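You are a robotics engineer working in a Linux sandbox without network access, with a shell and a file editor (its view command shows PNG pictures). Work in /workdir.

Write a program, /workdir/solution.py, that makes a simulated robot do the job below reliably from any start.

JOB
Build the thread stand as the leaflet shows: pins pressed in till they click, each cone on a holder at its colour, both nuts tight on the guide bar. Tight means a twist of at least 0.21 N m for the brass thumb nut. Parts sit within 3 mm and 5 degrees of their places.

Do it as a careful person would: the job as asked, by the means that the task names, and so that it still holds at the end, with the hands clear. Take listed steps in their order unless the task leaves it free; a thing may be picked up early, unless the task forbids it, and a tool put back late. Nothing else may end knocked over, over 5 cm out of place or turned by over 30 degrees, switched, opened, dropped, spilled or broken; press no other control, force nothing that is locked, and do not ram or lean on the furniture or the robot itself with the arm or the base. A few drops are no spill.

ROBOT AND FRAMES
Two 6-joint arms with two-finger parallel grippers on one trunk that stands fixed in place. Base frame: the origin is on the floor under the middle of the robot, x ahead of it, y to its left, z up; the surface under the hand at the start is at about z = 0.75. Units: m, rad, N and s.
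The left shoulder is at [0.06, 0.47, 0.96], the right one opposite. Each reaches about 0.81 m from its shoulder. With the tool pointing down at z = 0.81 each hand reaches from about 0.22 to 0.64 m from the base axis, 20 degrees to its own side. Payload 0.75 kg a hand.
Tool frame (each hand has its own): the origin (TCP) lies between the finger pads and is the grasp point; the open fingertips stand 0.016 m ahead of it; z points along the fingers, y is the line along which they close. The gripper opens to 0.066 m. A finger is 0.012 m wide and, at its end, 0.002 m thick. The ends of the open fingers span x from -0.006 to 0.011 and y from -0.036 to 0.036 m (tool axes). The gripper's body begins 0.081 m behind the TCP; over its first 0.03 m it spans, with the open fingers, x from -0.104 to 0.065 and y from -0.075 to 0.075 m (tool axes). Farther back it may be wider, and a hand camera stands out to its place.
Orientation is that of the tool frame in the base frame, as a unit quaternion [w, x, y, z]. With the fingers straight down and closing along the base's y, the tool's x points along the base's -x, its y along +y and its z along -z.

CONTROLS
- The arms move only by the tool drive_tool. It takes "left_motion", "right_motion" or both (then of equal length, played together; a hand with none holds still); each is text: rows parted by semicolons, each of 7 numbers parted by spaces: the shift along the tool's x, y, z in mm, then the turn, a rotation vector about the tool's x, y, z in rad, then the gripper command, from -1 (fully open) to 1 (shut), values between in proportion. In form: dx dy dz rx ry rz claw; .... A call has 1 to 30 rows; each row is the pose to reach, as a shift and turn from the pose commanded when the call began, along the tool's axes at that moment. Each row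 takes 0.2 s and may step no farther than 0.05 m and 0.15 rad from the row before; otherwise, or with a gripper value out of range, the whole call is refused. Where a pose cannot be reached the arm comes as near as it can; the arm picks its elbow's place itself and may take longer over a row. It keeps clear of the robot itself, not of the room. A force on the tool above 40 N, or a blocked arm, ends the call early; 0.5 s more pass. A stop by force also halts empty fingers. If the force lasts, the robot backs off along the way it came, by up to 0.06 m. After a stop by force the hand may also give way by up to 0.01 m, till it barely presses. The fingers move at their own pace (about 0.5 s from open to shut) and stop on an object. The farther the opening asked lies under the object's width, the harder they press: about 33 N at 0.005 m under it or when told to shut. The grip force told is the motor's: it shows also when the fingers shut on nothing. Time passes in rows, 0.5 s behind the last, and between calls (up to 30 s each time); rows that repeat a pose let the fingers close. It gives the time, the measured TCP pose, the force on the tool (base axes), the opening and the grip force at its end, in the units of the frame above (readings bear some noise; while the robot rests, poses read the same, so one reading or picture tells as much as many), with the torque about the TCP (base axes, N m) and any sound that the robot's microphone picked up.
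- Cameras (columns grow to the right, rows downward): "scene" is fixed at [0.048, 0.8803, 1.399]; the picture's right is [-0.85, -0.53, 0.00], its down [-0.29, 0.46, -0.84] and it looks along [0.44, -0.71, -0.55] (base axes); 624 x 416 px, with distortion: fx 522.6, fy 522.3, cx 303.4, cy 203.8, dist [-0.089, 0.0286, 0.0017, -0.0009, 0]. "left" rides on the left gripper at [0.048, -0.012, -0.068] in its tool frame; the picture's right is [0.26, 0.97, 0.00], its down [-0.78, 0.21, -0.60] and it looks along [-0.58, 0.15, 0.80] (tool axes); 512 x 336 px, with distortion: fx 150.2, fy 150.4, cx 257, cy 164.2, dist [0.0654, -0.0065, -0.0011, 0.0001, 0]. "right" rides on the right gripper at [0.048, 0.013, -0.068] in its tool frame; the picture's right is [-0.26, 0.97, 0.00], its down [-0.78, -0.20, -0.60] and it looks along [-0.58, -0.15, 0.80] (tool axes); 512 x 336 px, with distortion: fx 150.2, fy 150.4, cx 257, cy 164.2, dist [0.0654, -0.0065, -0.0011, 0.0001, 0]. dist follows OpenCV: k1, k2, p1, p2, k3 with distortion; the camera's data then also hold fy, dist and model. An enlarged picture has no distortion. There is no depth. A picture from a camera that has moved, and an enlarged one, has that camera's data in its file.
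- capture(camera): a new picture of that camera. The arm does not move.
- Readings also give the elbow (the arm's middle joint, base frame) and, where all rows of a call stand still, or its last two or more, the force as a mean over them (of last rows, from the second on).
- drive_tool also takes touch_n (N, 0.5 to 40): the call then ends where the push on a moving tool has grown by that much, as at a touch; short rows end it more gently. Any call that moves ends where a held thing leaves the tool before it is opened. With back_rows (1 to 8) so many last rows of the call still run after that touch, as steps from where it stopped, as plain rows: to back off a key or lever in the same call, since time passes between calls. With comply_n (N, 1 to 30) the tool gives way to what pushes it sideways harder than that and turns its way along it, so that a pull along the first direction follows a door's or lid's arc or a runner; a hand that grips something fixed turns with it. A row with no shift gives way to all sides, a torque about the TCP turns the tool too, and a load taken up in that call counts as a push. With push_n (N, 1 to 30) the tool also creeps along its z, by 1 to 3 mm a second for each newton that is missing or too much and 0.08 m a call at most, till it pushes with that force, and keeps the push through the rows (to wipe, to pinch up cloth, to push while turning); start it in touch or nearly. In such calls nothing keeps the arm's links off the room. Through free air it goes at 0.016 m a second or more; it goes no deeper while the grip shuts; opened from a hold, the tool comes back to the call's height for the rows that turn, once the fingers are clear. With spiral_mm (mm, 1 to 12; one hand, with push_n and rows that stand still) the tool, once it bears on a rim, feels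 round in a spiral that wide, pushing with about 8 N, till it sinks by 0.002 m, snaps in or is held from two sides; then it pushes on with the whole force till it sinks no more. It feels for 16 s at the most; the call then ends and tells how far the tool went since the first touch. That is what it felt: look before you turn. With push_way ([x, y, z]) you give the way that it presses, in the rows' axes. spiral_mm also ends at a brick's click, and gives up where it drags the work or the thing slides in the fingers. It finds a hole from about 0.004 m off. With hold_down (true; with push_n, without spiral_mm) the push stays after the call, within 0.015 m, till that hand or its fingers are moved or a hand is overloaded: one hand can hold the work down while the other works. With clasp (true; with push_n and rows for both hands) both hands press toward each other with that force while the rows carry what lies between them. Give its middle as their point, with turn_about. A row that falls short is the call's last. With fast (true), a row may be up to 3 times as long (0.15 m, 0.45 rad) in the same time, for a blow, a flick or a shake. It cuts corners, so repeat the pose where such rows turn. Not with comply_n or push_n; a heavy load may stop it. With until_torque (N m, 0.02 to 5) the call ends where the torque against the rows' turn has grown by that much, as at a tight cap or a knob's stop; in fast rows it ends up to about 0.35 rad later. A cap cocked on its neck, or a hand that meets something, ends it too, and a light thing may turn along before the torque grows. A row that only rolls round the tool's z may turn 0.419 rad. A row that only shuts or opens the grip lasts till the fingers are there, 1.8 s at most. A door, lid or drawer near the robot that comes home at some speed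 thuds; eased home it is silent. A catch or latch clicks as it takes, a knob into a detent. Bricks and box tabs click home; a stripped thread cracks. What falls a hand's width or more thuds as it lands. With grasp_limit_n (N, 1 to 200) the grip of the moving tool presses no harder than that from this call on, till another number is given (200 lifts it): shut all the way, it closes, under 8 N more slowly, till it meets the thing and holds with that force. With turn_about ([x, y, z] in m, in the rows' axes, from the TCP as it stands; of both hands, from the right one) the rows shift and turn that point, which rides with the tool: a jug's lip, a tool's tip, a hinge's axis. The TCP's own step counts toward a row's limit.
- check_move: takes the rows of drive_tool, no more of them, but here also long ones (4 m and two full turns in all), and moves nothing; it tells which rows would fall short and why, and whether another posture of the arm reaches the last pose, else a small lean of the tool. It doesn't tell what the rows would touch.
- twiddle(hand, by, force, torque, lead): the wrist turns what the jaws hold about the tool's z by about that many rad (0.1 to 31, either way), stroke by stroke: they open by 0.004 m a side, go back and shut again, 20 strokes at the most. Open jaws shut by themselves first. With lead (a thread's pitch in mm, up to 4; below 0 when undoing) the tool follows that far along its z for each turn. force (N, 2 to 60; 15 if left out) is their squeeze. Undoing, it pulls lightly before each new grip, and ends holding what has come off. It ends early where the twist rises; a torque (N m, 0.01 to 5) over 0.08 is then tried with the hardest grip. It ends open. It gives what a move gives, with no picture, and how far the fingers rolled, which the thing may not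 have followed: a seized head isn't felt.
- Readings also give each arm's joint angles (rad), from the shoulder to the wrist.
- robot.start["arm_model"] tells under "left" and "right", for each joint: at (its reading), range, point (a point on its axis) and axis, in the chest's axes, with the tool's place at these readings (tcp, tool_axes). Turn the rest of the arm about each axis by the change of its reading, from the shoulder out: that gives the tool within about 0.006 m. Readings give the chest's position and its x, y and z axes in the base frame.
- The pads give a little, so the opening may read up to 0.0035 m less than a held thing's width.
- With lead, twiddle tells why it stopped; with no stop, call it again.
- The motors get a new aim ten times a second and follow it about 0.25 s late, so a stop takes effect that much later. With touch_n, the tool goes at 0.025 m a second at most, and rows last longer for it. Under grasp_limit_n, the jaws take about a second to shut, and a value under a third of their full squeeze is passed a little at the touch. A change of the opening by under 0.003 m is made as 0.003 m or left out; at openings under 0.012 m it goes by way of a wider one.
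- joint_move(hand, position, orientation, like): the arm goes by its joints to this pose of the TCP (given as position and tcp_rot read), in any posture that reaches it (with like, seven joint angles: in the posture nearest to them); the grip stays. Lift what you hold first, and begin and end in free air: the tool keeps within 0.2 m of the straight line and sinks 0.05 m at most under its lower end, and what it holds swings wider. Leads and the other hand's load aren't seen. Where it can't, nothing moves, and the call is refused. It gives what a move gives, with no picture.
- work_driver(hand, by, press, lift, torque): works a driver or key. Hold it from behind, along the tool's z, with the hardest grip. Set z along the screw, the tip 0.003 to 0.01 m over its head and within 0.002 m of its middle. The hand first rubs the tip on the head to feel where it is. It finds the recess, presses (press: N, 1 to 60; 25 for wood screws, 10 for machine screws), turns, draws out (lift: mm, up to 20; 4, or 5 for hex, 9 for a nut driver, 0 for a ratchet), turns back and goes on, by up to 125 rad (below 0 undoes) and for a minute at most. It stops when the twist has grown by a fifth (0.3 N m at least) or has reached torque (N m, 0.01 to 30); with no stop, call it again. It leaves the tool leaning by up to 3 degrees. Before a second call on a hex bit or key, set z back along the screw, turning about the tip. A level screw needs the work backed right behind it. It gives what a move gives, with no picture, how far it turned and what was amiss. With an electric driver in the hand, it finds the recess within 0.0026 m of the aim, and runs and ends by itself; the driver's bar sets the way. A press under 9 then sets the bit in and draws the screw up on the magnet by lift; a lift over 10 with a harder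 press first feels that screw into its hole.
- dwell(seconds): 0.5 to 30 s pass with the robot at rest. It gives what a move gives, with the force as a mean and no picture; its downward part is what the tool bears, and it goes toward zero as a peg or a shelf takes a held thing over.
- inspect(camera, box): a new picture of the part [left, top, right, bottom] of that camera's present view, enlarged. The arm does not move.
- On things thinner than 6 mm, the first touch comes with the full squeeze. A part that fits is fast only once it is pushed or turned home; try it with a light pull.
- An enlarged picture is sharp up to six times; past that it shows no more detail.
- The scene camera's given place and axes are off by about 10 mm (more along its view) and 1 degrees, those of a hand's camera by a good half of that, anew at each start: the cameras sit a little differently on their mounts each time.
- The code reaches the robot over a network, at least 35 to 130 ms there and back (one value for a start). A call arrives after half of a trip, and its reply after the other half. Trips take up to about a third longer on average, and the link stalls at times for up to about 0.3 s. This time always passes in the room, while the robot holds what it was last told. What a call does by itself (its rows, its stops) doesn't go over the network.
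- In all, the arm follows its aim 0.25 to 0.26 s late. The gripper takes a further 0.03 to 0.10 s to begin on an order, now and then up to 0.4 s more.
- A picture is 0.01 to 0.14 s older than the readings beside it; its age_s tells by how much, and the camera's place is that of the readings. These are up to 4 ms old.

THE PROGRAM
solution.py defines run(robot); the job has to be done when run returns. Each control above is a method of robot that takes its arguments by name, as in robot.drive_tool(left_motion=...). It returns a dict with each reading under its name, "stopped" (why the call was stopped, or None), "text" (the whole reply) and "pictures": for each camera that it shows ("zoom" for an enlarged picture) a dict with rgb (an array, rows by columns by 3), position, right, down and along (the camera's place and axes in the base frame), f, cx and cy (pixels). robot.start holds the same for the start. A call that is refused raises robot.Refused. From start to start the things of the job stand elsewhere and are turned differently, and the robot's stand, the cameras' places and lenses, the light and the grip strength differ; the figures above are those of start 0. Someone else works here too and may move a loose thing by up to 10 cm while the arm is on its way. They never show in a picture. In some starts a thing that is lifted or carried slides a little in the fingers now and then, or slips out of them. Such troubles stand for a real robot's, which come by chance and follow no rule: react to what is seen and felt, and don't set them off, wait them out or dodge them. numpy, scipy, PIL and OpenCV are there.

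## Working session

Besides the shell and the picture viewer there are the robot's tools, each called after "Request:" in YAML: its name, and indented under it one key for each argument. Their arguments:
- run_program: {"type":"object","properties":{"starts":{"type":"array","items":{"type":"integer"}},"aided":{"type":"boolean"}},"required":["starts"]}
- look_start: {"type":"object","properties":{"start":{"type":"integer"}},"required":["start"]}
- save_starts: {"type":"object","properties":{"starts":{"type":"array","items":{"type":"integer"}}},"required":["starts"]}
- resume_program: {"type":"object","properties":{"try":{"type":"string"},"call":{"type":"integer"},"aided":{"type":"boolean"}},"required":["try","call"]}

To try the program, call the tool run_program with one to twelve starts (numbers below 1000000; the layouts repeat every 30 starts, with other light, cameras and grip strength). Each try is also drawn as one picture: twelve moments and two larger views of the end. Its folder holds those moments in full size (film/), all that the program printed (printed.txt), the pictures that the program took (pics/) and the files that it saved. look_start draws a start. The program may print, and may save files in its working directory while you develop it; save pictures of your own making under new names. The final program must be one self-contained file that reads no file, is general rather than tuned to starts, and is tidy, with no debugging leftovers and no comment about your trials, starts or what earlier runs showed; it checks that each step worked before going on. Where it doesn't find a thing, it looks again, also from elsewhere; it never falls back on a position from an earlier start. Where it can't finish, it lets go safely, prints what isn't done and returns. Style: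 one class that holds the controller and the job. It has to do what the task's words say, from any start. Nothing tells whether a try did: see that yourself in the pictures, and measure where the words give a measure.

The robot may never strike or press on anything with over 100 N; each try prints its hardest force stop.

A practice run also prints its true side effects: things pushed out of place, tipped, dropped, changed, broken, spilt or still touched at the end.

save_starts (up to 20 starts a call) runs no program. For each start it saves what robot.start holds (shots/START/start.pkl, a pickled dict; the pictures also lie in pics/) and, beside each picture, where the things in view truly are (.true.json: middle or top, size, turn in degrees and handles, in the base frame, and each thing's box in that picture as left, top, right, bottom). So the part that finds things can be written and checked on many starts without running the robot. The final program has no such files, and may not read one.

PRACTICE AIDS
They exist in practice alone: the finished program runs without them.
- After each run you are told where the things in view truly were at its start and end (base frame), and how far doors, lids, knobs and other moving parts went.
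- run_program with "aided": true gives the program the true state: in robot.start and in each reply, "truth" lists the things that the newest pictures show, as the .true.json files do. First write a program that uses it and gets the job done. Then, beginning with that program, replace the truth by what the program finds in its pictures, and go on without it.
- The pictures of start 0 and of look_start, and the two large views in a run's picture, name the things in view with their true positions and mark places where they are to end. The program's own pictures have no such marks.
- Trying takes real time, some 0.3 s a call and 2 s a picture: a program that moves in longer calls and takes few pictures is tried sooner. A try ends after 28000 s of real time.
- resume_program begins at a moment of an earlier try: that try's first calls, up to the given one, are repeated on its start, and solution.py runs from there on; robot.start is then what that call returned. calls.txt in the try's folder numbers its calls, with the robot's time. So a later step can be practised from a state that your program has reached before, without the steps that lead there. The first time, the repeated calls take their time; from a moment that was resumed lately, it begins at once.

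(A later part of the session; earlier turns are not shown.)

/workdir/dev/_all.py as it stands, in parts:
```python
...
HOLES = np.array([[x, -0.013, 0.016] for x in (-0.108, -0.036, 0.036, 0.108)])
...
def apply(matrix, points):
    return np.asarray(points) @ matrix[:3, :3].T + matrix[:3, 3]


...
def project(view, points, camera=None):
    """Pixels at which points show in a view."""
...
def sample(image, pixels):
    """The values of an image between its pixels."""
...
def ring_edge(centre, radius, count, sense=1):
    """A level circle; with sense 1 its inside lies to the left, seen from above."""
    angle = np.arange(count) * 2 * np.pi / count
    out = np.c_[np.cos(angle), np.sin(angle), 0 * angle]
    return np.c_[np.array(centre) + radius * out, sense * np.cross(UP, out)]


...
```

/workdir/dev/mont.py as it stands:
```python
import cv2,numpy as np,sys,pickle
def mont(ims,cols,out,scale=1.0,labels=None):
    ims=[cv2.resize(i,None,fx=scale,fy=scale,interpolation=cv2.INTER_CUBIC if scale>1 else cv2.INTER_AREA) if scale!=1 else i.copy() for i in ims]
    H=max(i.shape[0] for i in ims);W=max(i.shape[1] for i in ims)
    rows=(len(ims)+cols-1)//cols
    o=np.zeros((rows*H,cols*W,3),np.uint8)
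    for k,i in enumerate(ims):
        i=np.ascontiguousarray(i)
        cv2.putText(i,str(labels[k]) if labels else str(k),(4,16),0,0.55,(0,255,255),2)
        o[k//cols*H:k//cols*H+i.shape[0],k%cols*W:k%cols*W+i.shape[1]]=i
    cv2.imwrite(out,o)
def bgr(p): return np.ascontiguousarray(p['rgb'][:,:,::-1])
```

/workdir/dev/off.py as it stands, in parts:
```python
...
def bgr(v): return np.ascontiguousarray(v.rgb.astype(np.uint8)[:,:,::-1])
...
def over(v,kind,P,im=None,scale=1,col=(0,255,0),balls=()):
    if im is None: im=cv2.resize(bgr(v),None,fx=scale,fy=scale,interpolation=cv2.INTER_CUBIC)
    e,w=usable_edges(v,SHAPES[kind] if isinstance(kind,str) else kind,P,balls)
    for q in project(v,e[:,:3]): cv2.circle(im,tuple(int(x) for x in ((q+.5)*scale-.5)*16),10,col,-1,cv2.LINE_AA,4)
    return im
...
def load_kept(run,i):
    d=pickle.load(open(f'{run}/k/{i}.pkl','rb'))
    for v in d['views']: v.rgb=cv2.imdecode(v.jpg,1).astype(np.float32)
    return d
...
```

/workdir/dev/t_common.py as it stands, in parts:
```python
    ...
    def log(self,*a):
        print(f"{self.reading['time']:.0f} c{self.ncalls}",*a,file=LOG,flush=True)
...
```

```bash
cd /workdir; cat src/c_plan.py
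```

```text
    # ---------------------------------------------------------------- planning

    @staticmethod
    def posture(arm, tools):
        """For poses of the tool: how awkward each is (inf if out of reach), the elbow and the wrist."""
        fingers, closing = tools[:, :3, 2], tools[:, :3, 1]
        shoulder, wrist = arm.points[1], tools[:, :3, 3] - HAND_LENGTH * fingers
        span = np.linalg.norm(wrist - shoulder, axis=1)
        way, across = unit(wrist - shoulder), unit(np.cross(UP, wrist - shoulder))
        along = (UPPER_ARM ** 2 - FOREARM ** 2 + span ** 2) / (2 * span)
        rise = np.sqrt(np.maximum(UPPER_ARM ** 2 - along ** 2, 0))
        elbow = shoulder + way * along[:, None] + np.cross(way, across) * rise[:, None]
        forearm = unit(wrist - elbow)
        hinge = unit(np.cross(forearm, fingers))
        bend = np.arccos(np.clip((forearm * fingers).sum(1), -1, 1))
        roll = np.arccos(np.clip((hinge * across).sum(1), -1, 1))
        twist = np.arccos(np.clip((hinge * closing).sum(1), -1, 1))
        cost = (np.maximum(span - 0.55, 0) / 0.035) ** 2 + (np.maximum(0.6 - bend, 0) / 0.25) ** 2
        cost += 0.3 * roll ** 2 + 0.08 * twist ** 2 + (np.maximum(0.25 - span, 0) / 0.05) ** 2
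        possible = (span < 0.592) & (span > 0.16) & (bend > 0.25) & (bend < 2.08) & (roll < 1.7) & (twist < 2.8)
        return np.where(possible, cost, np.inf), elbow, wrist

    def balls(self, but=()):
        """What stands about, as balls."""
        found = [moved_balls(self.base @ pose(place=socket * [1, 1, 0]), BALLS["socket"])
                 for socket in SOCKETS if self.base is not None and "base" not in but]
        for part in self.parts:
            if not any(part is other for other in but) and part.pose is not None and not self.is_held(part):
                found.append(moved_balls(part.pose, BALLS[part.kind]))
        return np.vstack([np.zeros((0, 4)), *found])

    def is_held(self, part):
        return any(arm.held is part for arm in self.arms.values())

    def slabs(self):
        blocks = ROBOT_BODY + self.fixtures
        if self.base is not None:
            blocks.append(slab(self.base, -1000 * PLATE[:2], 1000 * PLATE))
        return blocks

    def levels(self):
        """For each cell of the GRID, the height of the table or of what is known to cover it."""
        levels = np.full(GRID.shape[:2], TABLE)
        for block in self.slabs():
            if block.high[2] < 0.05:
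                covered = box_distance(apply(inverse(block.place), level_grid(TABLE)), block.low, block.high) < 0
                levels[covered] = np.maximum(levels[covered], block.place[2, 3] + block.high[2])
        return levels

    def clearance(self, arm, tools, gap, balls, load=None):
        """How far arm, gripper and the balls of its load stay from everything, at each pose."""
        boxes, slabs = gripper_boxes(gap), self.slabs()
        _, elbow, wrist = self.posture(arm, tools)
        corners = np.stack([boxes[:, [i, j, k], [0, 1, 2]] for i in (0, 1) for j in (0, 1) for k in (0, 1)], 1)
        corners = np.einsum("nij,mj->nmi", tools[:, :3, :3], corners.reshape(-1, 3)) + tools[:, None, :3, 3]
        over_clutter = np.maximum(map_at(self.from_clutter, corners[..., :2]), corners[..., 2] - TABLE - 0.045)
        room = np.minimum(slab_distance(slabs, corners), over_clutter).min(1) + 0.004
        near = np.linalg.norm(balls[None, :, :3] - tools[:, None, :3, 3], axis=2).min(0) < 0.3
        if near.any():
            local = np.einsum("nji,nmj->nmi", tools[:, :3, :3], balls[None, near, :3] - tools[:, None, :3, 3])
            for low, high in boxes:
                room = np.minimum(room, (box_distance(local, low, high) - balls[near, 3]).min(1))
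        carried = np.stack([np.c_[wrist + (elbow - wrist) * t, np.full(len(tools), 0.04)]
                            for t in np.linspace(0, 1, 8)], 1)
        if load is not None:
            held = np.einsum("nij,mj->nmi", tools[:, :3, :3], load[:, :3]) + tools[:, None, :3, 3]
            carried = np.hstack([carried, np.dstack([held, np.tile(load[:, 3], (len(tools), 1))])])
        room = np.minimum(room, (slab_distance(slabs, carried[..., :3]) - carried[..., 3]).min(1))
        if len(balls):
            apart = cdist(carried[..., :3].reshape(-1, 3), balls[:, :3]) - balls[:, 3]
            room = np.minimum(room, (apart.min(1).reshape(len(tools), -1) - carried[..., 3]).min(1))
        return room

    @staticmethod
    def raised(arm, tool, z):
        """The tool lifted to z, and drawn towards the shoulder as far as its reach demands."""
        lifted = shifted(tool, UP * max(z - tool[2, 3], 0))
        span = apply(lifted, (0, 0, -HAND_LENGTH)) - arm.points[1]
        limit = np.clip(np.linalg.norm(apply(tool, (0, 0, -HAND_LENGTH)) - arm.points[1]), 0.575, 0.589)
        spare = np.sqrt(max(limit ** 2 - span[2] ** 2, 0.01)) - np.linalg.norm(span[:2])
        return shifted(lifted, unit(span * [1, 1, 0]) * min(spare, 0))

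    @staticmethod
    def sweep(arm, start, goal, step):
        """Poses from start to goal that swing round the shoulder and keep the wrist within its range."""
        ends = []
        for tool in (start, goal):
            wrist = apply(tool, (0, 0, -HAND_LENGTH)) - arm.points[1]
            azimuth, (yaw, pitch, roll) = np.arctan2(wrist[1], wrist[0]), tool_angles(tool)
            ends.append(np.array([azimuth, np.linalg.norm(wrist[:2]), wrist[2], wrap(yaw - azimuth), pitch, roll]))
        turn = abs(ends[1][0] + ends[1][3] - ends[0][0] - ends[0][3]) + np.abs(ends[1] - ends[0])[4:].sum()
        count = int(np.ceil(max(np.linalg.norm(goal[:3, 3] - start[:3, 3]) / step, turn / 0.1, 1)))
        path = []
        for t in eased(count + 1):
            azimuth, radius, height, yaw, pitch, roll = ends[0] + t * (ends[1] - ends[0])
            rot = Rotation.from_euler("ZYX", [azimuth + yaw, -pitch, roll]).as_matrix() @ DOWN
            wrist = arm.points[1] + [radius * np.cos(azimuth), radius * np.sin(azimuth), height]
            path.append(pose(rot, wrist + HAND_LENGTH * rot[:, 2]))
        return path

    def route(self, arm, goal, step):
        """The lowest way to goal, up, across and down, that is clear of everything."""
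        start, part = self.tool(arm), arm.held
        balls = self.balls([part])
        load = None if part is None else moved_balls(arm.in_hand, BALLS[part.kind])
        best, lowest = None, min(start[2, 3], goal[2, 3])
        if np.linalg.norm((goal - start)[:2, 3]) > 0.06:
            lowest = max(lowest, SAFE_HEIGHT + (0.016 if part is None else max(arm.in_hand[2, 3], 0.016)))
        for z in np.arange(lowest, max(lowest + 0.03, 1.16), 0.025):
            high_start, high_goal = self.raised(arm, start, z), self.raised(arm, goal, z)
            across = self.sweep(arm, high_start, high_goal, step)
            path = np.array([start, *self.line(start, high_start, step), *across, *self.line(high_goal, goal, step)])
            checked = np.array([blend(a, b, t) for a, b in zip(path, path[1:]) for t in (0, 0.5)] + [goal])
            room = self.clearance(arm, checked, self.gap(arm), balls, load)
            from_ends = [np.linalg.norm(checked[:, :2, 3] - end[:2, 3], axis=1) for end in (start, goal)]
            wanted = np.minimum.reduce([room[0] + 0.4 * from_ends[0] - 0.004, room[-1] + 0.4 * from_ends[1] - 0.004,
                                        np.full(len(room), 0.03)])
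            lack = max((wanted - room).max(), 0)
            cost = lack + 0.04 * np.isinf(self.posture(arm, path)[0][1:-1]).mean() + 0.04 * (z - lowest)
            if best is None or cost < best[0]:
                best = cost, lack, path
            if lack == 0:
                break
        return best[1:]

    def travel(self, arm, goal, alone=True):
        """Goes to a pose through free air; if alone, with the other arm out of the way."""
        if alone:
            self.park(self.arms[HANDS[arm.hand == "left"]])
        lack, path = self.route(arm, goal, 0.03)
        if lack > 0.028:
            raise Setback(f"the {arm.hand} arm has no clear way to {np.round(goal[:3, 3], 3)}")
        arm.parked = False
        self.follow(arm, path[1:])
        self.note_rest(arm)

    def park(self, arm):
        if not arm.parked:
            self.travel(arm, pose(hand_rotation(-0.1 * arm.side, 0.3), (0.37, 0.42 * arm.side, 1.08)), alone=False)
            arm.parked = True

    def tool_costs(self, arm, tools, gap, balls, rise):
        """What it costs to bring the tool down by rise to each of these poses."""
        above = tools.copy()
        above[:, 2, 3] += rise
        cost = np.maximum(self.posture(arm, tools)[0], self.posture(arm, above)[0])
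        barred = (tools[:, 2, 2] > -0.4) | (np.abs(tools[:, 2, 1]) > 0.45) | (tools[:, 1, 3] * arm.side < -0.29)
        cost += 12 * tools[:, 2, 1] ** 2 + np.where(barred | (tips_height(tools, gap) < -0.0035), np.inf, 0)
        chosen = np.flatnonzero(np.isfinite(cost))
        if len(chosen):
            room = self.clearance(arm, tools[chosen], gap, balls)
            cost[chosen] += (np.maximum(0.018 - room, 0) / 0.009) ** 2 + np.where(room < -0.006, np.inf, 0)
        return cost

    def clear_of_robot(self, arm, tool, gap):
        """Asks the robot whether it would bring the tool this near to its own body."""
        if apply(tool, [(0, 0, 0), (0, 0, -HAND_LENGTH)])[:, 0].min() > 0.32:
            return True
        if arm.aim is None:
            self.guess_aim(arm)
        angles, rows = self.motor_angles(arm) + arm.offsets, [np.zeros(6)]
        way = self.sweep(arm, self.tool(arm), self.raised(arm, tool, 1.0), 0.1)
        for target in (*way[::-3][::-1], shifted(tool, (-0.002, 0, -0.002))):
            angles = self.solve(arm, target, angles)
            if angles is None:
                return False
            row = to_twist(inverse(arm.aim) @ self.chain(arm, angles - arm.offsets)[0])
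            other_way = np.r_[row[:3], row[3:] - 2 * np.pi * unit(row[3:])]
            rows.append(min(row, other_way, key=lambda twist: np.linalg.norm(twist[3:] - rows[-1][3:])))
        return "robot's body" not in self.robot.check_move(**self.rows(arm, rows[1:], gap))["text"]

    def grasp_costs(self, part, stop):
        """What it costs to hold a part at a stop, by arm, hold and turn."""
        kind, (grasps, effort), balls = KINDS[part.kind], GRASPS[part.kind], self.balls([part])
        tools, costs = stop.pose @ grasps.reshape(-1, 4, 4), []
        rise = kind.rise if stop.seat is None else kind.depth + 0.02
        for arm in self.arms.values():
            cost = self.tool_costs(arm, tools, kind.opening, balls, rise)
            if stop.seat is not None and part.kind in ("pin", "mast"):
                mouth = apply(stop.pose, UP * (kind.depth + 0.003))
                cost += 4 * in_the_way((tools @ arm.nominal_mount)[:, :3, 3], mouth, self.balls([part, "base"]))
            for tool in part.failed_holds:
                cost += 4 * (np.abs(tools - tool).max((1, 2)) < 0.25)
            costs.append(cost.reshape(grasps.shape[:2]) + effort[:, None] / 2)
        costs = np.array(costs)
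        if stop.seat is not None:
            costs[:, len(HOLDS[part.kind]):] = np.inf
        if stop.pose is not part.pose:
            costs[:, :, kind.spins:] = np.inf
        return costs

    def table_room(self, but=()):
        """For each cell of the GRID, how far the bare table reaches round it; below zero where it is not bare."""
        cells, balls = level_grid(TABLE), self.balls(but)
        free = self.free.copy()
        if "base" not in but:
            free &= box_distance(apply(inverse(self.base), cells), -PLATE, PLATE) > 0
        for ball in balls:
            free &= np.linalg.norm(GRID - ball[:2], axis=2) > ball[3]
        return depth_in(np.pad(free, 1))[1:-1, 1:-1]

    def seat_stop(self, kind, seat):
        return SimpleNamespace(pose=self.base @ pose(place=SEATS[kind][seat]), seat=seat)

    def way_stops(self, part, goal):
        """Where a part may be put down on its way, to be taken anew."""
        kind, fallen = part.kind, tilt_of(part.pose) > 0.5
        if kind in ("pin", "mast") and not fallen:
            taken = [goal.seat] + [other.seat for other in self.parts if other.kind == kind]
            return [self.seat_stop(kind, seat) for seat in range(len(SEATS[kind])) if seat not in taken]
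        room, stops = self.table_room([part]), []
        spots = np.array(list(product(np.arange(0.25, 0.52, 0.01), np.arange(-0.6, 0.6, 0.01), [0])))
        turns = list(product(TURNS[kind] if fallen else (), np.arange(8) * np.pi / 4))
        if kind != "pin":
            turns += [(0, yaw) for yaw in np.arange(8 if kind == "bar" else 1) * np.pi / 8]
        for tilt, yaw in turns:
            spare = least_room(room, spots, moved_balls(resting(kind, tilt, yaw), BALLS[kind]), BALLS[kind][:, 3])
            for _ in range(3 if tilt or kind == "bar" else 12):
                spot = spots[spare.argmax(), :2]
                if spare.max() > 0.012:
                    stops.append(SimpleNamespace(pose=resting(kind, tilt, yaw, spot), seat=None))
                spare[np.linalg.norm(spots[:, :2] - spot, axis=1) < (0.14 if tilt else 0.07)] = 0
        return stops

    def plan_leg(self, part, goal):
        """The first leg of the cheapest way of a part to its seat, or None."""
        stops = [SimpleNamespace(pose=part.pose, seat=None), goal]
        costs = [self.grasp_costs(part, stop) for stop in stops]
        grasps, opening, wayside = GRASPS[part.kind][0], KINDS[part.kind].opening, self.way_stops(part, goal)
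        for _ in range(80):
            best = np.array(costs).min(3).reshape(len(stops), -1)
            legs = (best[:, None] + best).min(2) + 3
            if legs[0, 1] > 8 and len(stops) == 2 and wayside:
                stops += wayside
                costs += [self.grasp_costs(part, stop) for stop in stops[2:]]
                continue
            onward = np.where(np.arange(len(stops)) == 1, 0, np.inf)
            for _ in range(3):
                onward[2:] = np.minimum(onward, (legs + onward).min(1))[2:]
            to = (legs[0] + onward).argmin()
            if np.isinf(legs[0, to] + onward[to]):
                break
            hand, hold = divmod((best[0] + best[to]).argmin(), len(grasps))
            arm, (take, put) = self.arms[HANDS[hand]], (costs[k][hand, hold].argmin() for k in (0, to))
            for k, spin in ((0, take), (to, put)):
                if not self.clear_of_robot(arm, stops[k].pose @ grasps[hold, spin], opening):
                    costs[k][hand, hold, spin] = np.inf
                    break
            else:
                square = grasps[hold, 0]
                return SimpleNamespace(cost=legs[0, to] + onward[to], arm=arm, grasp=grasps[hold, take], square=square,
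                                       seat=stops[to].seat, pose=stops[to].pose @ grasps[hold, put] @ inverse(square))
        return None
```

```bash
cd /workdir; awk '/c107 ADVANCE pin/{f=1} f' runs/068_start314/log.txt | sed -n 1,44p | cut -c1-170; ls runs/068_start314/film | head -20; grep -n 'base n' runs/068_start314/log.txt | sed -n 1,30p | cut -c1-120
```

```text
210 c107 ADVANCE pin 0
212 c108     travel right [0.327 0.019 0.880] [60 -0 0] err [0.6 -0.5 1.2] [0.1 -0.2 -0.1] F [-4 -9 -0] gap 0.0318
212 c109       #39 base n 150 sh 0.95 mv [0.1 0.1 1.1 0.6 0.1 -0.1]
212 c110       #40 pin [327.8 21.0 763.7] ax [-1.3 -3.7] yaw 67 sh 0.58 mv [0.7 1.7 1.6]
214 c111     grip [327.8 18.5 881.0] F [-3 -5 -0] gap 0.0
215 c112     move err [-1.4 -0.2 -2.2] [-0.1 0.1 -0.0] F [4 9 -1] gap 0.0
215 c113     move err [1.2 0.7 3.4] [0.2 0.1 0.1] F [1 3 -3] gap 0.0
216 c114     move err [1.3 -0.8 2.4] [-0.0 -0.0 0.1] F [6 10 -0] gap 0.0
218 c116      press 9 lead [1.2 2.4] err [-0.2 -0.5 -5.9] [-0.7 0.3 0.1] F [-5 -10 0] gap 0.0
219 c117      press 14 lead [1.3 2.7] err [0.0 0.7 -13.8] [-0.7 0.3 0.1] F [-2 -4 1] gap 0.0
219 c117   PRESS False err [0.0 0.7 -13.8] [-0.7 0.3 0.1] F [-2 -4 1] gap 0.0
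221 c118     move err [-0.1 1.8 0.7] [0.1 0.2 -0.0] F [1 2 -4] gap 0.0
221 c118 ADVANCE pin 0
222 c119     travel right [0.326 0.016 0.882] [60 -0 0] err [-0.5 -0.7 -1.8] [0.0 -0.2 -0.0] F [6 13 -0] gap 0.032
222 c120       #41 base n 156 sh 0.96 mv [0.2 -0.4 1.2 0.6 0.1 0.0]
222 c121       #42 pin [328.4 21.2 763.4] ax [-3.0 -5.9] yaw 67 sh 0.48 mv [0.4 0.4 -0.4]
224 c122     grip [325.3 14.4 880.7] F [1 1 -2] gap 0.0
225 c123     move err [-0.5 -0.8 -2.2] [-0.4 0.1 0.1] F [1 1 2] gap 0.0
225 c124     move err [-1.0 -0.6 -0.3] [0.0 0.1 0.1] F [5 10 -2] gap 0.0
227 c126      press 9 lead [2.4 4.2] err [0.5 0.9 -3.5] [-0.8 0.3 -0.2] F [-5 -10 -0] gap 0.0
228 c127      press 14 lead [2.1 3.7] err [1.4 2.7 -8.4] [-0.4 0.1 -0.2] F [0 0 2] gap 0.0
228 c127   PRESS False err [1.4 2.7 -8.4] [-0.4 0.1 -0.2] F [0 0 2] gap 0.0
230 c128     move err [-0.2 -0.7 -1.2] [-0.1 0.0 -0.2] F [5 10 -2] gap 0.0
230 c128 ADVANCE pin 0
231 c129     travel right [0.324 0.013 0.881] [60 -0 0] err [-1.2 -0.4 -1.5] [0.1 0.3 0.2] F [1 0 3] gap 0.032
231 c130       #43 base n 158 sh 0.95 mv [-0.0 -0.1 1.2 0.6 0.1 0.1]
231 c131       #44 pin [328.2 21.0 764.2] ax [-2.8 -5.6] yaw 67 sh 0.54 mv [-0.1 -0.3 0.8]
232 c132     grip [322.6 11.5 876.2] F [-3 -6 0] gap 0.0
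234 c133     move err [0.3 0.6 -1.3] [-0.1 0.1 -0.0] F [1 0 2] gap 0.0
236 c135      press 9 lead [1.7 4.1] err [2.2 1.8 -2.6] [-0.7 0.0 0.1] F [-5 -10 -0] gap 0.0
237 c136      press 14 lead [0.4 3.0] err [-1.0 0.7 -11.4] [-0.9 0.3 0.1] F [2 5 1] gap 0.0
237 c136   PRESS False err [-1.0 0.7 -11.4] [-0.9 0.3 0.1] F [2 5 1] gap 0.0
238 c137     move err [0.8 0.8 2.2] [0.2 -0.0 0.2] F [1 2 -3] gap 0.0
238 c137 ADVANCE pin 0
240 c138     travel right [0.324 0.013 0.882] [60 -0 0] err [1.1 -0.6 -1.1] [-0.3 -0.1 -0.2] F [0 1 4] gap 0.032
240 c139       #45 base n 159 sh 0.96 mv [-0.1 -0.1 1.1 0.6 0.1 0.0]
240 c140       #46 pin [328.5 21.7 762.6] ax [-3.4 -6.8] yaw 67 sh 0.50 mv [0.4 0.7 -1.4]
241 c141     grip [325.2 12.5 878.4] F [1 2 2] gap 0.0
242 c142     move err [0.3 -0.2 -0.5] [0.1 -0.1 -0.0] F [1 0 2] gap 0.0
244 c144      press 9 lead [2.4 4.5] err [0.9 1.9 -3.1] [-0.7 0.4 -0.1] F [-4 -9 0] gap 0.0
245 c145      press 14 lead [1.9 3.4] err [0.5 2.4 -5.6] [-0.6 0.2 0.1] F [1 2 2] gap 0.0
246 c146      press 19 lead [1.6 1.9] err [-0.8 -1.7 -15.9] [-1.1 0.6 0.2] F [1 3 1] gap 0.0
246 c146   PRESS False err [-0.8 -1.7 -15.9] [-1.1 0.6 0.2] F [1 3 1] gap 0.0
248 c147     move err [0.8 0.6 2.3] [0.3 -0.1 -0.1] F [2 6 -2] gap 0.0
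00_0s.png
01_22s.png
02_48s.png
03_66s.png
04_103s.png
05_129s.png
06_158s.png
07_188s.png
08_222s.png
09_246s.png
10_288s.png
11_323s.png
4:9 c5       #1 base n 211 sh 0.98 mv [1.9 -0.8 -0.4 -1.8 2.1 -2.4]
7:14 c7       #2 base n 314 sh 0.96 mv [-3.7 4.4 3.4 -0.7 -1.3 0.4]
10:18 c9       #3 base n 247 sh 0.98 mv [-2.6 -1.0 0.2 -0.2 -0.1 -0.0]
13:22 c11       #4 base n 165 sh 1.00 mv [-2.0 0.9 1.0 0.2 0.4 -0.1]
16:26 c13       #5 base n 305 sh 0.94 mv [-0.8 0.1 0.0 -0.3 0.3 -0.0]
23:48 c23       #6 base n 244 sh 0.97 mv [-4.3 1.8 1.6 0.4 -0.3 0.6]
26:53 c25       #7 base n 316 sh 0.97 mv [-0.1 3.2 -2.9 0.2 -1.4 -0.5]
29:56 c27       #8 base n 279 sh 0.97 mv [0.5 0.8 -0.9 0.8 -0.1 -0.1]
32:61 c29       #9 base n 207 sh 1.00 mv [-1.8 -1.5 0.0 -0.2 0.3 0.1]
35:66 c31       #10 base n 288 sh 0.91 mv [-2.0 -1.7 1.0 0.5 0.2 0.0]
65:103 c39       #11 base n 304 sh 0.94 mv [-0.8 0.2 0.8 -0.2 -0.1 0.2]
67:104 c41       #12 base n 206 sh 0.90 mv [0.1 0.0 0.7 -0.2 -0.1 -0.0]
71:112 c45       #13 base n 108 sh 1.00 mv [0.9 -1.1 0.2 0.2 -0.0 0.0]
73:113 c47       #14 base n 99 sh 0.94 mv [0.3 0.5 0.3 0.2 0.0 0.0]
84:143 c60       #15 base n 233 sh 0.96 mv [-2.4 -7.9 0.3 0.2 0.5 3.8]
87:148 c62       #16 base n 217 sh 0.94 mv [-0.5 -0.8 0.5 0.5 0.5 0.1]
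91:158 c65       #17 base n 229 sh 0.96 mv [-3.1 0.0 0.7 -0.1 0.0 -0.1]
94:162 c67       #18 base n 175 sh 0.99 mv [-3.2 1.2 0.9 -0.2 -0.0 0.0]
112:184 c82       #22 base n 80 sh 1.00 mv [-0.2 0.3 1.3 0.4 0.2 0.2]
114:184 c83       #24 base n 18 sh 0.82 mv [-0.0 0.5 0.0 -0.0 0.0 0.1]
118:185 c85       #26 base n 12 sh 0.80 mv [0.1 -0.2 0.0 -0.0 -0.0 0.0]
122:188 c87       #28 base n 7 sh 0.78 mv [-0.2 0.2 0.0 0.0 0.0 0.0]
126:190 c89       #30 base n 6 sh 0.60 mv [-0.3 -0.7 0.0 0.0 -0.0 -0.0]
130:193 c91       #32 base n 3 sh 0.30 mv [0.0 -0.1 0.0 0.0 -0.0 -0.0]
134:196 c93       #34 base n 6 sh 0.46 mv [0.2 0.3 0.0 0.0 -0.0 0.0]
138:198 c95       #36 base n 8 sh 0.53 mv [0.2 -0.0 0.0 -0.0 -0.0 0.0]
150:206 c104       #38 base n 12 sh 0.80 mv [0.0 -0.2 0.0 0.0 -0.0 -0.0]
158:212 c109       #39 base n 150 sh 0.95 mv [0.1 0.1 1.1 0.6 0.1 -0.1]
170:222 c120       #41 base n 156 sh 0.96 mv [0.2 -0.4 1.2 0.6 0.1 0.0]
181:231 c130       #43 base n 158 sh 0.95 mv [-0.0 -0.1 1.2 0.6 0.1 0.1]
```

```bash
cd /workdir; cat > dev/vf.py <<'E'
from off import *
run,ids=sys.argv[1],sys.argv[2:]
ims=[]
for i in ids:
    d=load_kept(run,i); v=d['views'][-1]; kind,guess,frame,spread,balls,f=d['fit']
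    k=400/v.rgb.shape[0]
    raw=cv2.resize(bgr(v),None,fx=k,fy=k,interpolation=cv2.INTER_AREA)
    im=over(v,kind,guess,im=raw.copy(),scale=k,col=(0,0,255),balls=balls); im=over(v,kind,f.pose,im=im,scale=k,balls=balls)
    ims.append(np.hstack([raw,im])); print(v.rgb.shape,f.share)
w=max(i.shape[1] for i in ims)
cv2.imwrite('/workdir/v.png',np.vstack([np.pad(i,((0,0),(0,w-i.shape[1]),(0,0))) for i in ims]))
E
cd dev; python3 vf.py ../runs/068_start314 40 46
```

```text
(333, 512, 3) 0.5754262465957601
(333, 512, 3) 0.49883589597077177
```

View /workdir/v.png

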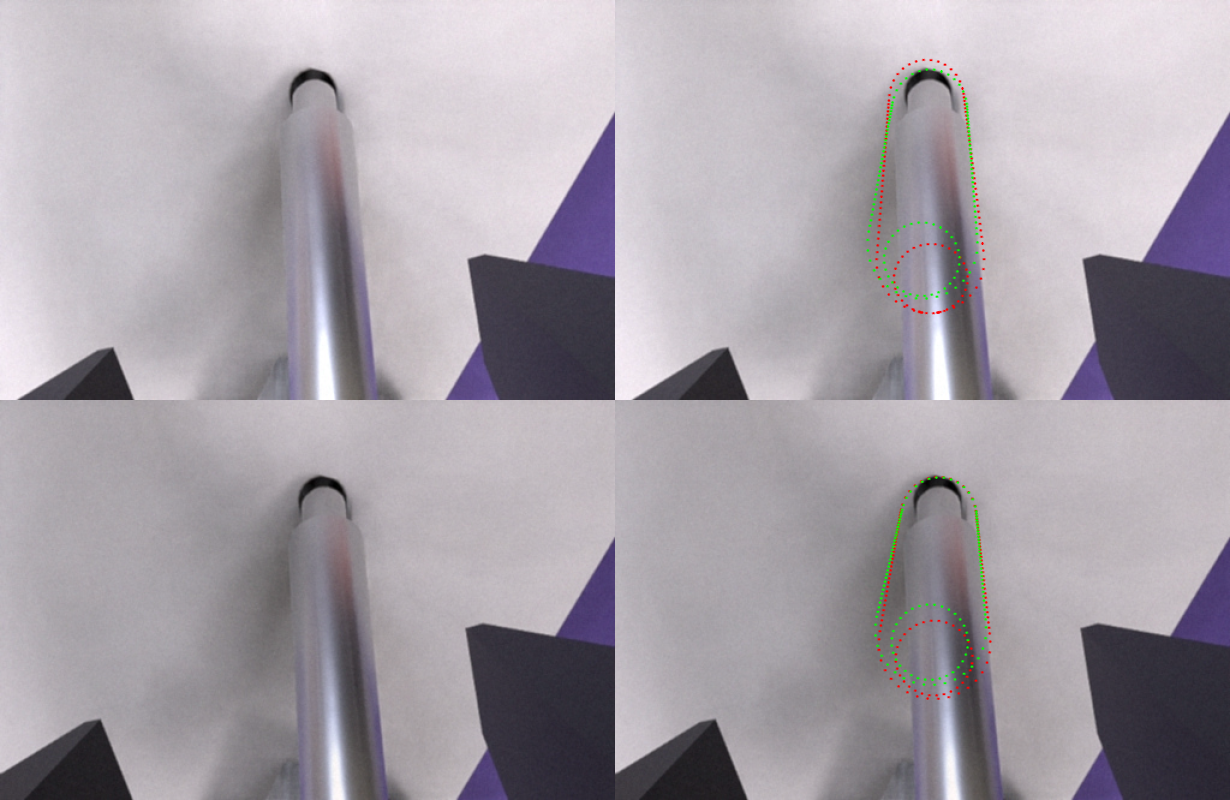

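```bash
cd /workdir; sed -n 136,154p runs/068_start314/log.txt | cut -c1-150; cd dev; python3 vf.py ../runs/068_start314 35 37; ls ../runs/068_start314/pics | sed -n 40,64p | tr '\n' ' '
```

```text
198 c94    peck 1.5 err [-0.2 1.0 -1.5] [0.5 0.1 0.1] F [-2 -3 7] gap 0.0107
198 c95       #35 pin [325.9 20.5 765.9] ax [1.6 2.0] yaw 67 sh 0.95 mv [-1.2 -2.4 0.1]
198 c95       #36 base n 8 sh 0.53 mv [0.2 -0.0 0.0 -0.0 -0.0 0.0]
198 c95      foot [-1.2 1.2 -1.4]
200 c96      press 9 lead [-0.2 -2.3] err [-1.1 0.3 8.4] [0.4 0.2 0.3] F [4 6 4] gap 0.0107
201 c97      press 14 lead [0.4 -2.5] err [-2.2 -3.4 8.3] [-0.4 0.5 -0.1] F [0 2 9] gap 0.0108
202 c98      press 18 lead [1.7 -0.4] err [-0.5 0.3 7.3] [0.2 0.2 -0.0] F [-3 -3 13] gap 0.0108
202 c99      press 17 lead [2.0 -0.6] err [-0.8 -0.0 7.3] [-0.3 0.4 0.1] F [-3 -3 10] gap 0.0108
204 c100      press 20 lead [2.2 -0.3] err [-0.1 1.5 6.7] [0.2 0.1 0.1] F [-1 -0 15] gap 0.0108
204 c101      press 16 lead [2.3 -1.7] err [-0.7 0.7 6.6] [0.1 -0.0 0.2] F [1 5 8] gap 0.0108
206 c102      press 21 lead [3.1 -1.6] err [-2.0 -3.0 6.4] [-0.8 0.7 0.4] F [-2 -3 8] gap 0.0108
206 c103      press 25 lead [3.6 0.1] err [1.0 2.7 2.9] [-0.1 0.3 -0.2] F [-2 -1 15] gap 0.0108
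206 c103   PRESS False err [1.0 2.7 2.9] [-0.1 0.3 -0.2] F [-2 -1 15] gap 0.0108
206 c104       #37 pin [326.2 20.4 759.2] ax [1.5 0.7] yaw 67 sh 0.79 mv [-1.5 -1.5 -1.0]
206 c104       #38 base n 12 sh 0.80 mv [0.0 -0.2 0.0 0.0 -0.0 -0.0]
206 c104      foot [-0.9 1.4 -8.1]
206 c104   STUCK IN False [1.9]
207 c105     move err [0.6 0.4 -0.4] [0.0 0.0 -0.3] F [-5 -8 0] gap 0.0108
209 c106     grip [328.8 22.0 824.8] F [-4 -6 0] gap 0.0318
(333, 512, 3) 0.9491943856389825
(333, 512, 3) 0.7920216210502619
044_right.png 050_left.json 050_left.png 052_left.json 052_left.png 057_right.json 057_right.png 059_right.json 059_right.png 075_right.json 075_right.png 078_right.json 078_right.png 082_left.json 082_left.png 084_left.json 084_left.png 089_right.json 089_right.png 090_zoom.json 090_zoom.png 092_zoom.json 092_zoom.png 099_zoom.json 099_zoom.png 
```

View /workdir/v.png

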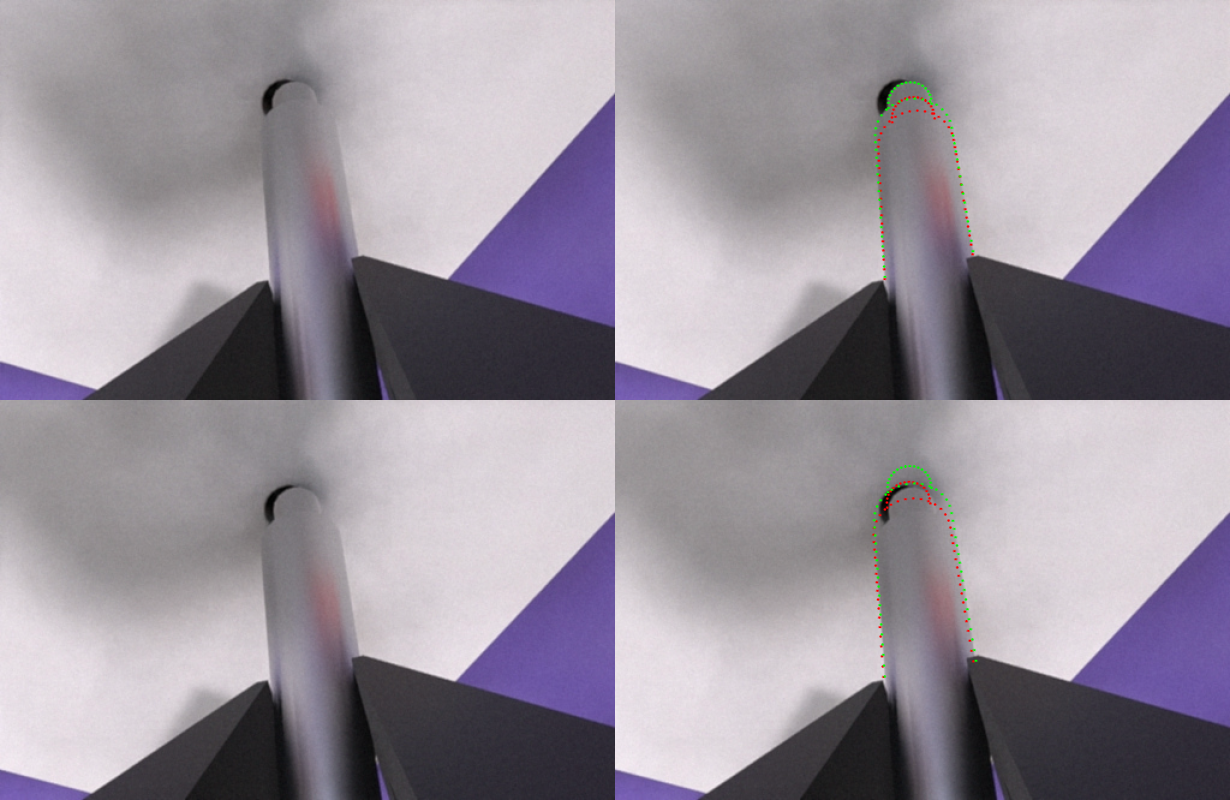

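```bash
cd /workdir; ls -d runs/*/k | wc -l; du -sh runs; cat > dev/pinstat.py <<'E'
from off import *
import re
def dark(v,base,foot):
    h=HOLES[np.linalg.norm(apply(base,HOLES)-foot,axis=1).argmin()]
    g=np.array([(x,y,0) for x in np.arange(-5,5.01,.2) for y in np.arange(-5,5.01,.2) if x*x+y*y<25])/1000
    val=sample(v.rgb,project(v,apply(base,h+g))).max(1)
    ring=np.percentile(sample(v.rgb,project(v,apply(base,ring_edge(h,0.008,24)[:,:3]))).max(1),60)
    return (val<0.5*ring).sum()*0.04
out=[]
for run in sorted(glob.glob('/workdir/runs/*/k')):
    run=run[:-2]; L=open(run+'/log.txt').read().split('\n')
    if int(os.path.basename(run)[:3])<50: continue
    seq=[]; last=None
    for i,l in enumerate(L):
        if 'ADVANCE' in l: seq=[]; kind=l.split()[3]
        if ' peck ' in l: pk=l.split()[3]
        m=re.search(r'#(\d+) base n',l)
        if m: last=int(m[1])
        if ' foot [' in l and kind=='pin':
            try: d=load_kept(run,last)
            except Exception: continue
            f=d['base'][-1]; base=f.pose if f.count>5 else d['base'][0]
            ft=[float(x) for x in l.split('[')[1][:-1].split()]
            if ft[2]<4: seq.append(f'{ft[2]:.1f}/{dark(d["views"][0],base,d["base"][1][:3,3]):.1f}')
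        if 'PRESS' in l and seq and '|' not in seq: seq.append('|')
        if 'STUCK IN' in l or ('!!' in l and seq): print(os.path.basename(run),' '.join(seq[-6:]),l.split(None,2)[2][-22:]); seq=[]
E
cd dev; python3 pinstat.py | cut -c5-110 | sed 's/start//; s/STUCK IN//'
```

```text
59
4.5G	runs
256 -2.6/3.6 | -5.9/0.2  False [4.0]
256 -2.2/0.3 |  True [0.6]
256 -2.8/3.0 |  True [-0.4]
256 -1.9/6.3 |  True [-1.9]
302 -2.0/2.6 | -7.2/0.5  False [2.8]
302 -0.8/4.2 -2.6/4.9 |  True [-1.8]
302 -1.9/5.3 | -5.6/3.9  False [4.4]
302 0.1/30.8 -0.0/29.7 -1.6/8.0 | -6.1/6.7  False [3.8]
303 -1.7/3.2 | -5.0/0.0  False [5.0]
303 -2.1/1.9 |  True [-0.1]
303 -2.2/4.9 | -5.4/2.6  False [4.6]
303 0.1/35.9 -2.5/2.0 | -7.5/5.4  False [2.5]
305 -2.3/2.1 | -6.4/0.0  False [3.6]
305 -3.1/3.0 | -6.0/0.0  False [4.0]
305 -0.2/9.2 -2.1/1.7 |  True [-0.0]
305 -2.1/3.9 |  True [-0.2]
306 -2.6/0.3 |  True [-5.4]
306 -0.2/0.0 -5.4/0.1 | -10.7/0.0  False [-0.7]
306 -2.1/2.9 | -6.7/0.0  False [3.3]
306 -2.2/6.4 | -6.9/0.9  False [3.1]
311 -3.1/4.3 | -5.8/3.4  False [4.3]
311 -0.8/0.0 -3.2/2.2 |  True [-0.2]
311 -0.6/13.9 -2.6/5.0 |  True [-1.4]
311 -0.3/8.4 -0.3/28.1 -2.5/2.1 | -5.5/1.2  False [4.5]
314 -0.6/4.9 -0.8/1.9 -1.4/0.7 -1.4/9.2 | -8.1/8.8  False [1.9]
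```

```bash
cd /workdir; grep -n '#.* pin ' runs/068_start314/log.txt | sed -n 1,4p | cut -c1-120;  grep -n -B2 -A0 'foot' runs/068_start302/log.txt | grep '# *[0-9]* pin' | cut -c1-120 | tail -7; cd dev; python3 vf.py ../runs/068_start314 21 
```

```text
102:172 c72       #19 pin [401.4 -276.1 759.5] ax [0.2 0.1] yaw -90 sh 0.74 mv [-0.6 -3.1 -0.5]
104:173 c74       #20 pin [401.2 -276.3 759.4] ax [0.2 -0.1] yaw -90 sh 0.90 mv [-0.2 -0.2 -0.1]
110:179 c80       #21 pin [400.8 -276.8 801.1] ax [-0.1 -0.8] yaw 90 sh 0.87 mv [1.0 0.9 0.4]
113:184 c83       #23 pin [325.6 19.1 788.2] ax [-0.3 -0.8] yaw 67 sh 0.95 mv [0.4 0.6 -0.2]
224-271 c164       #55 pin [329.6 -71.6 760.6] ax [-0.4 -0.3] yaw 27 sh 0.88 mv [1.4 0.1 0.9]
260-317 c196       #63 pin [324.5 -143.1 789.0] ax [0.0 -1.0] yaw 147 sh 0.97 mv [-0.9 -0.1 -1.1]
264-318 c198       #65 pin [328.0 -141.1 772.2] ax [-0.1 -0.7] yaw 147 sh 0.94 mv [0.4 1.0 -0.4]
268-321 c200       #67 pin [322.7 -143.1 766.1] ax [0.5 -0.2] yaw 147 sh 0.91 mv [-0.4 -0.7 0.1]
272-323 c202       #69 pin [325.2 -141.2 765.9] ax [-0.1 0.2] yaw 147 sh 0.89 mv [1.4 -1.1 0.1]
276-326 c204       #71 pin [325.1 -143.6 764.3] ax [-1.1 -0.4] yaw 148 sh 0.95 mv [0.7 0.2 0.2]
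288-334 c213       #73 pin [324.8 -143.1 759.8] ax [1.8 1.4] yaw 147 sh 0.85 mv [-1.5 -1.6 1.2]
(333, 512, 3) 0.873136992574746
```

View /workdir/v.png

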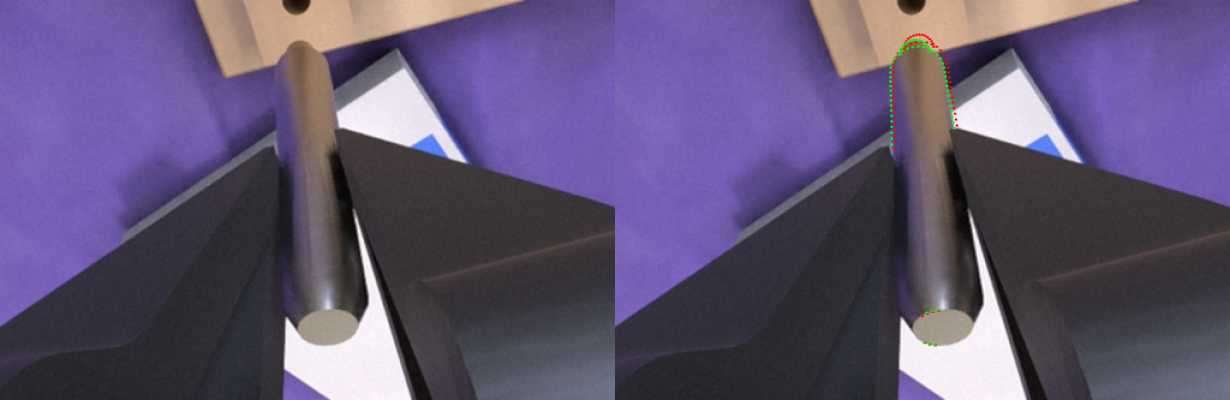

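```bash
cd /workdir; sed -n 140,275p src/d0_survey.py; grep -n -A16 'def zoom' src/b_arm.py; grep -n -B1 -A22 'def __init__' src/b_arm.py; grep -n -A22 '^def settled' src/a4_maps.py
```

```text
    def find_board(self, views):
        """Where the board with the pins lies. Looks from further sides while the views leave doubt."""
        outlooks = [(0.9, 0.3, 1.08), (-0.4, 0.3, 1.08), (0.3, 0.0, 1.1)]
        while True:
            yaw = heading(match_flat(views, BOARD_PATCHES, TABLE + 0.008, np.radians(np.arange(0, 360, 6)))[1])
            score, board = match_flat(views, BOARD_PATCHES, TABLE + 0.008, yaw + np.radians(np.arange(-4, 5)))
            if score > 0.8:
                return board
            if not outlooks:
                raise Unfinished("the board with the pins is not to be seen")
            views = [*views, self.look_at(self.arms["right"], (0.35, -0.32), *outlooks.pop())]

    def add_part(self, kind, colour, place):
        self.parts.append(SimpleNamespace(kind=kind, colour=colour, pose=place, seat=None, done=False, failed_holds=[],
                                          blocked=False, last_pose=None, last_seen=np.array([0.45, 0.35, TABLE])))

    def find(self, views, kind, colour, zone, count=1):
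        """The poses of up to count parts of a kind and colour that the views show in a zone."""
        shape, tried, fits = SHAPES[kind], [], []
        known = [middle_of(part.kind, part.pose) for part in self.parts if part.pose is not None]
        for score, place in search_part(views, kind, colour, zone, self.levels()):
            middle = middle_of(kind, place)
            sure = [middle_of(kind, other) for _, share, other in fits if share > 0.8]
            if len(tried) == 4 + 4 * count or len(sure) == count:
                break
            if any(np.linalg.norm(middle - other) < 0.03 and axis @ place[:3, 2] > 0.75 for other, axis in tried):
                continue
            if any(np.linalg.norm(middle - other) < 0.025 for other in known + sure):
                continue
            tried.append((middle, place[:3, 2]))
            near = [view for view in views if unhidden(view, apply(place, BALLS[kind][:, :3]), ()).all()]
            near = sorted(near, key=lambda view: np.linalg.norm(view.pose[:3, 3] - middle))[:3]
            for tilt in (0.02, 0.12)[int(abs(place[2, 2]) < 0.9):]:
                fit = fit_shape(near, shape, place, pose(place=middle), (0.006, 0.006, 0.004, tilt, tilt, tilt))
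                share = fit.share
                if 0.5 < share < 0.8:
                    slack = [0.0015] * 3 + [0.01] * 3
                    singly = [fit_shape([view], shape, fit.pose, pose(place=middle), slack) for view in near]
                    share = np.mean([single.share for single in singly])
                if share > (0.6 if kind == "cone" else 0.72):
                    fits.append((share + 0.3 * score - 0.5 * tilt, share, settled(kind, fit.pose)))
                if share > 0.8:
                    break
        found = []
        for _, _, place in sorted(fits, key=lambda fit: -fit[0]):
            if all(np.linalg.norm(middle_of(kind, place) - other) > 0.025 for other in known):
                found.append(place)
                known.append(middle_of(kind, place))
        return found[:count]

    def find_rod(self, views, kind, zone):
        """The pose of a pin, mast or bar that the views show in a zone, or None."""
        balls, length, tried, fits = self.balls(), RODS[kind][0], [], []

        def unclaimed(middle):
            apart = np.linalg.norm(balls[:, :3] - middle, axis=1) - balls[:, 3]
            return apart.min() > 0.003 and slab_distance(self.slabs(), middle) > -0.002

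        for middle, axis in search_rod(views, kind, zone, self.levels()):
            fresh = all(np.linalg.norm(middle - at) > 0.15 * length or abs(axis @ way) < 0.97 for at, way in tried)
            if fresh and len(tried) < 10 and unclaimed(middle):
                tried.append((middle, axis))
                spread = (0.004, 0.004, 0.09 * length, 0.004 / length, 0.008 / length, 0.15 if axis[2] > 0.9 else 0.05)
                fits += [fit_shape(views, SHAPES[kind], place, pose(along_axis(axis), middle), spread, balls)
                         for place in rod_poses(kind, middle, axis)]
        fits = [fit for fit in fits if fit.share > 0.6 and unclaimed(middle_of(kind, fit.pose))]
        merits = [fit.share + min(end_contrast(views, kind, fit.pose), 0.2) for fit in fits]
        return settled(kind, fits[np.argmax(merits)].pose) if fits and max(merits) > 0.76 else None

    @staticmethod
    def lose(part, near=None):
        """Notes that a part has to be looked for, from where it was or near some other spot."""
        part.last_pose, part.last_seen = part.pose, middle_of(part.kind, part.pose) if near is None else near
        part.pose, part.seat, part.done = None, None, False

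    def find_in_place(self, views, part):
        """Looks whether a lost part is on a seat near to where it was last seen, or still in its rack."""
        kind, taken = KINDS[part.kind], [other.seat for other in self.parts if other.kind == part.kind]
        places = [(seat, shifted(self.seat_stop(part.kind, seat).pose, UP * rise))
                  for seat in range(len(SEATS[part.kind])) if seat not in taken
                  for rise in np.arange(0.002, kind.depth, 0.012)]
        if part.kind in RODS:
            places.append((None, part.last_pose))
        for seat, place in places:
            if np.linalg.norm((middle_of(part.kind, place) - part.last_seen)[:2]) < 0.04:
                spread = (0.002, 0.002, 0.005, 0.02, 0.02, 0.02)
                fit = fit_shape(views, SHAPES[part.kind], place, place, spread, self.balls())
                if fit.share > max(kind.sure, 0.58):
                    part.pose, part.seat = fit.pose, seat
                    part.done = seat is not None and part.kind not in ("pin", "nut") and self.is_home(part)
                    return

    def search_round(self, part, spot):
        """Looks for a lost part round a spot, from four sides."""
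        arm, views = self.arms[HANDS[int(spot[1] < 0)]], []
        length = RODS[part.kind][0] if part.kind in RODS else SHAPES[part.kind].height
        rim = ring_edge((*spot, TABLE + 0.02), 0.115 + 0.3 * length, 12)[:, :3]
        self.grip(arm, OPEN)
        for turn, pitch in ((1.2, 0.3), (0.3, 0.55), (-0.3, 0.05), (-1.2, 0.3)):
            self.look_from(arm, spot, turn, pitch, 1.02)
            views.append(self.zoom(arm, rim))
        zone = self.zone & (np.linalg.norm(GRID - spot, axis=2) < 0.135)
        if part.last_pose is not None and np.allclose(spot, part.last_seen[:2]):
            self.find_in_place(views, part)
        if part.pose is None and part.kind in RODS:
            part.pose = self.find_rod(views, part.kind, zone & ndimage.binary_erosion(self.zone, iterations=8))
        elif part.pose is None:
            part.pose = next(iter(self.find(views, part.kind, part.colour, zone)), None)

    def find_lost(self):
        """Looks for each part whose place is not known, first round where it was, then ever farther off."""
        for part in self.parts:
            unseen, spot = self.zone & (GRID[..., 0] < 0.68), part.last_seen[:2]
            for _ in range(16):
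                if part.pose is None and unseen.any():
                    self.search_round(part, spot)
                    unseen &= np.linalg.norm(GRID - spot, axis=2) > 0.12
                    gain = ndimage.uniform_filter(unseen.astype(float), 45)
                    gain *= np.exp(-np.linalg.norm(GRID - part.last_seen[:2], axis=2) / 0.2)
                    spot = GRID.reshape(-1, 2)[(gain * unseen).argmax()]
            if part.pose is None:
                raise Unfinished(f"a {part.kind} is not to be found")

    def review(self, view):
        """Makes sure that the loose holders and cones that a view should show are still there."""
        for part in self.parts:
            if part.kind not in ("holder", "cone") or part.seat is not None or part.pose is None or self.is_held(part):
                continue
            spine = apply(part.pose, UP * SHAPES[part.kind].height * np.linspace(0.15, 0.75, 5)[:, None])
            near = np.linalg.norm(spine[2] - view.pose[:3, 3]) < 0.4
            shown = near and unhidden(view, spine, self.balls([part])).all()
            if shown and colour_at([view], "cloth", spine).mean() > 0.7:
                self.lose(part)
                raise Setback(f"a {part.kind} has been moved")
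244:    def zoom(self, arm, points, margin=0.006):
245-        """A picture enlarged as far as it can be to show the points."""
246-        lens = self.lens(arm)
247-        size = np.array(lens.rgb.shape[1::-1], float)
248-        border = lens.f * margin / np.linalg.norm(points - lens.pose[:3, 3], axis=1)[:, None]
249-        pixels = project(lens, points)
250-        low, high = np.clip((pixels - border).min(0), 0, size), np.clip((pixels + border).max(0), 0, size)
251-        half = size / 2 * max(((high - low) / size).max(), 1 / 6)
252-        if half[0] > 0.45 * size[0]:
253-            return self.view(arm)
254-        middle = np.clip((low + high) / 2, half, size - half)
255-        return self.view(arm, np.r_[middle - half, middle + half])
4-
5:    def __init__(self, robot):
6-        self.robot = robot
7-        self.reading = robot.start
8-        self.arms = {hand: self.new_arm(hand) for hand in HANDS}
9-        self.base, self.base_lost = None, False
10-        self.parts, self.fixtures = [], []
11-        self.sightings, self.stations = [], []
12-        self.free = self.zone = None
13-        self.from_clutter = np.ones(GRID.shape[:2])
14-        self.clicked = False
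15-
16-    # ---------------------------------------------------------------- kinematics
17-
18-    def new_arm(self, hand):
19-        """An arm's model, its errors as far as they are known, and its state."""
20-        start = self.robot.start
21-        model = start["arm_model"][hand]
22-        chest = pose(square_up(np.array(start["chest axes"]).T), start["chest position"])
23-        tool = chest @ pose(square_up(np.array(model["tool_axes"]).T), model["tcp"])
24-        picture = start["pictures"][hand]
25-        return SimpleNamespace(
26-            hand=hand, side=1 if hand == "left" else -1, rest_tool=tool,
27-            rest=np.array(model["at"])[JOINTS], limits=np.array(model["range"])[JOINTS],
146:def settled(kind, place):
147-    """A fitted pose without the turns that the part's shape or its rest on a level leaves no room for."""
148-    if tilt_of(place) < 0.05:
149-        return flat_pose(*place[:2, 3], heading(place) if KINDS[kind].spins < 24 else 0, place[2, 3])
150-    if kind in ("pin", "mast") and abs(place[2, 2]) * RODS[kind][0] < 0.006:
151-        middle = np.maximum(middle_of(kind, place), (-1, -1, TABLE + RODS[kind][2]))
152-        level = pose(rotation(np.cross(place[:3, 2], place[:3, 2] * [1, 1, 0])) @ place[:3, :3])
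153-        place = shifted(level, middle - middle_of(kind, level))
154-    return place if KINDS[kind].spins < 24 else pose(along_axis(place[:3, 2]), place[:3, 3])
155-
156-
157-def edge_misses(view, pixels, along):
158-    """How many pixels it is from each pixel to an edge that runs in the direction along."""
159-    maps, (column, row) = edge_distances(view), np.moveaxis((pixels + 0.5).astype(int), -1, 0)
160-    way = np.round(np.arctan2(along[..., 0], -along[..., 1]) * 8 / np.pi).astype(int) % 8
161-    return maps[way, row.clip(0, maps.shape[1] - 1), column.clip(0, maps.shape[2] - 1)]
162-
163-
164-def rod_scores(views, kind, middles, axes):
165-    """How clearly the views show two straight edges that end together, for each middle and axis of a rod."""
166-    length, half_width, _ = RODS[kind]
167-    steps = length * np.r_[np.linspace(-0.35, 0.35, 6), -0.7, -0.58, 0.58, 0.7]
168-    spine = middles[:, None] + axes[:, None] * steps[:, None]
```

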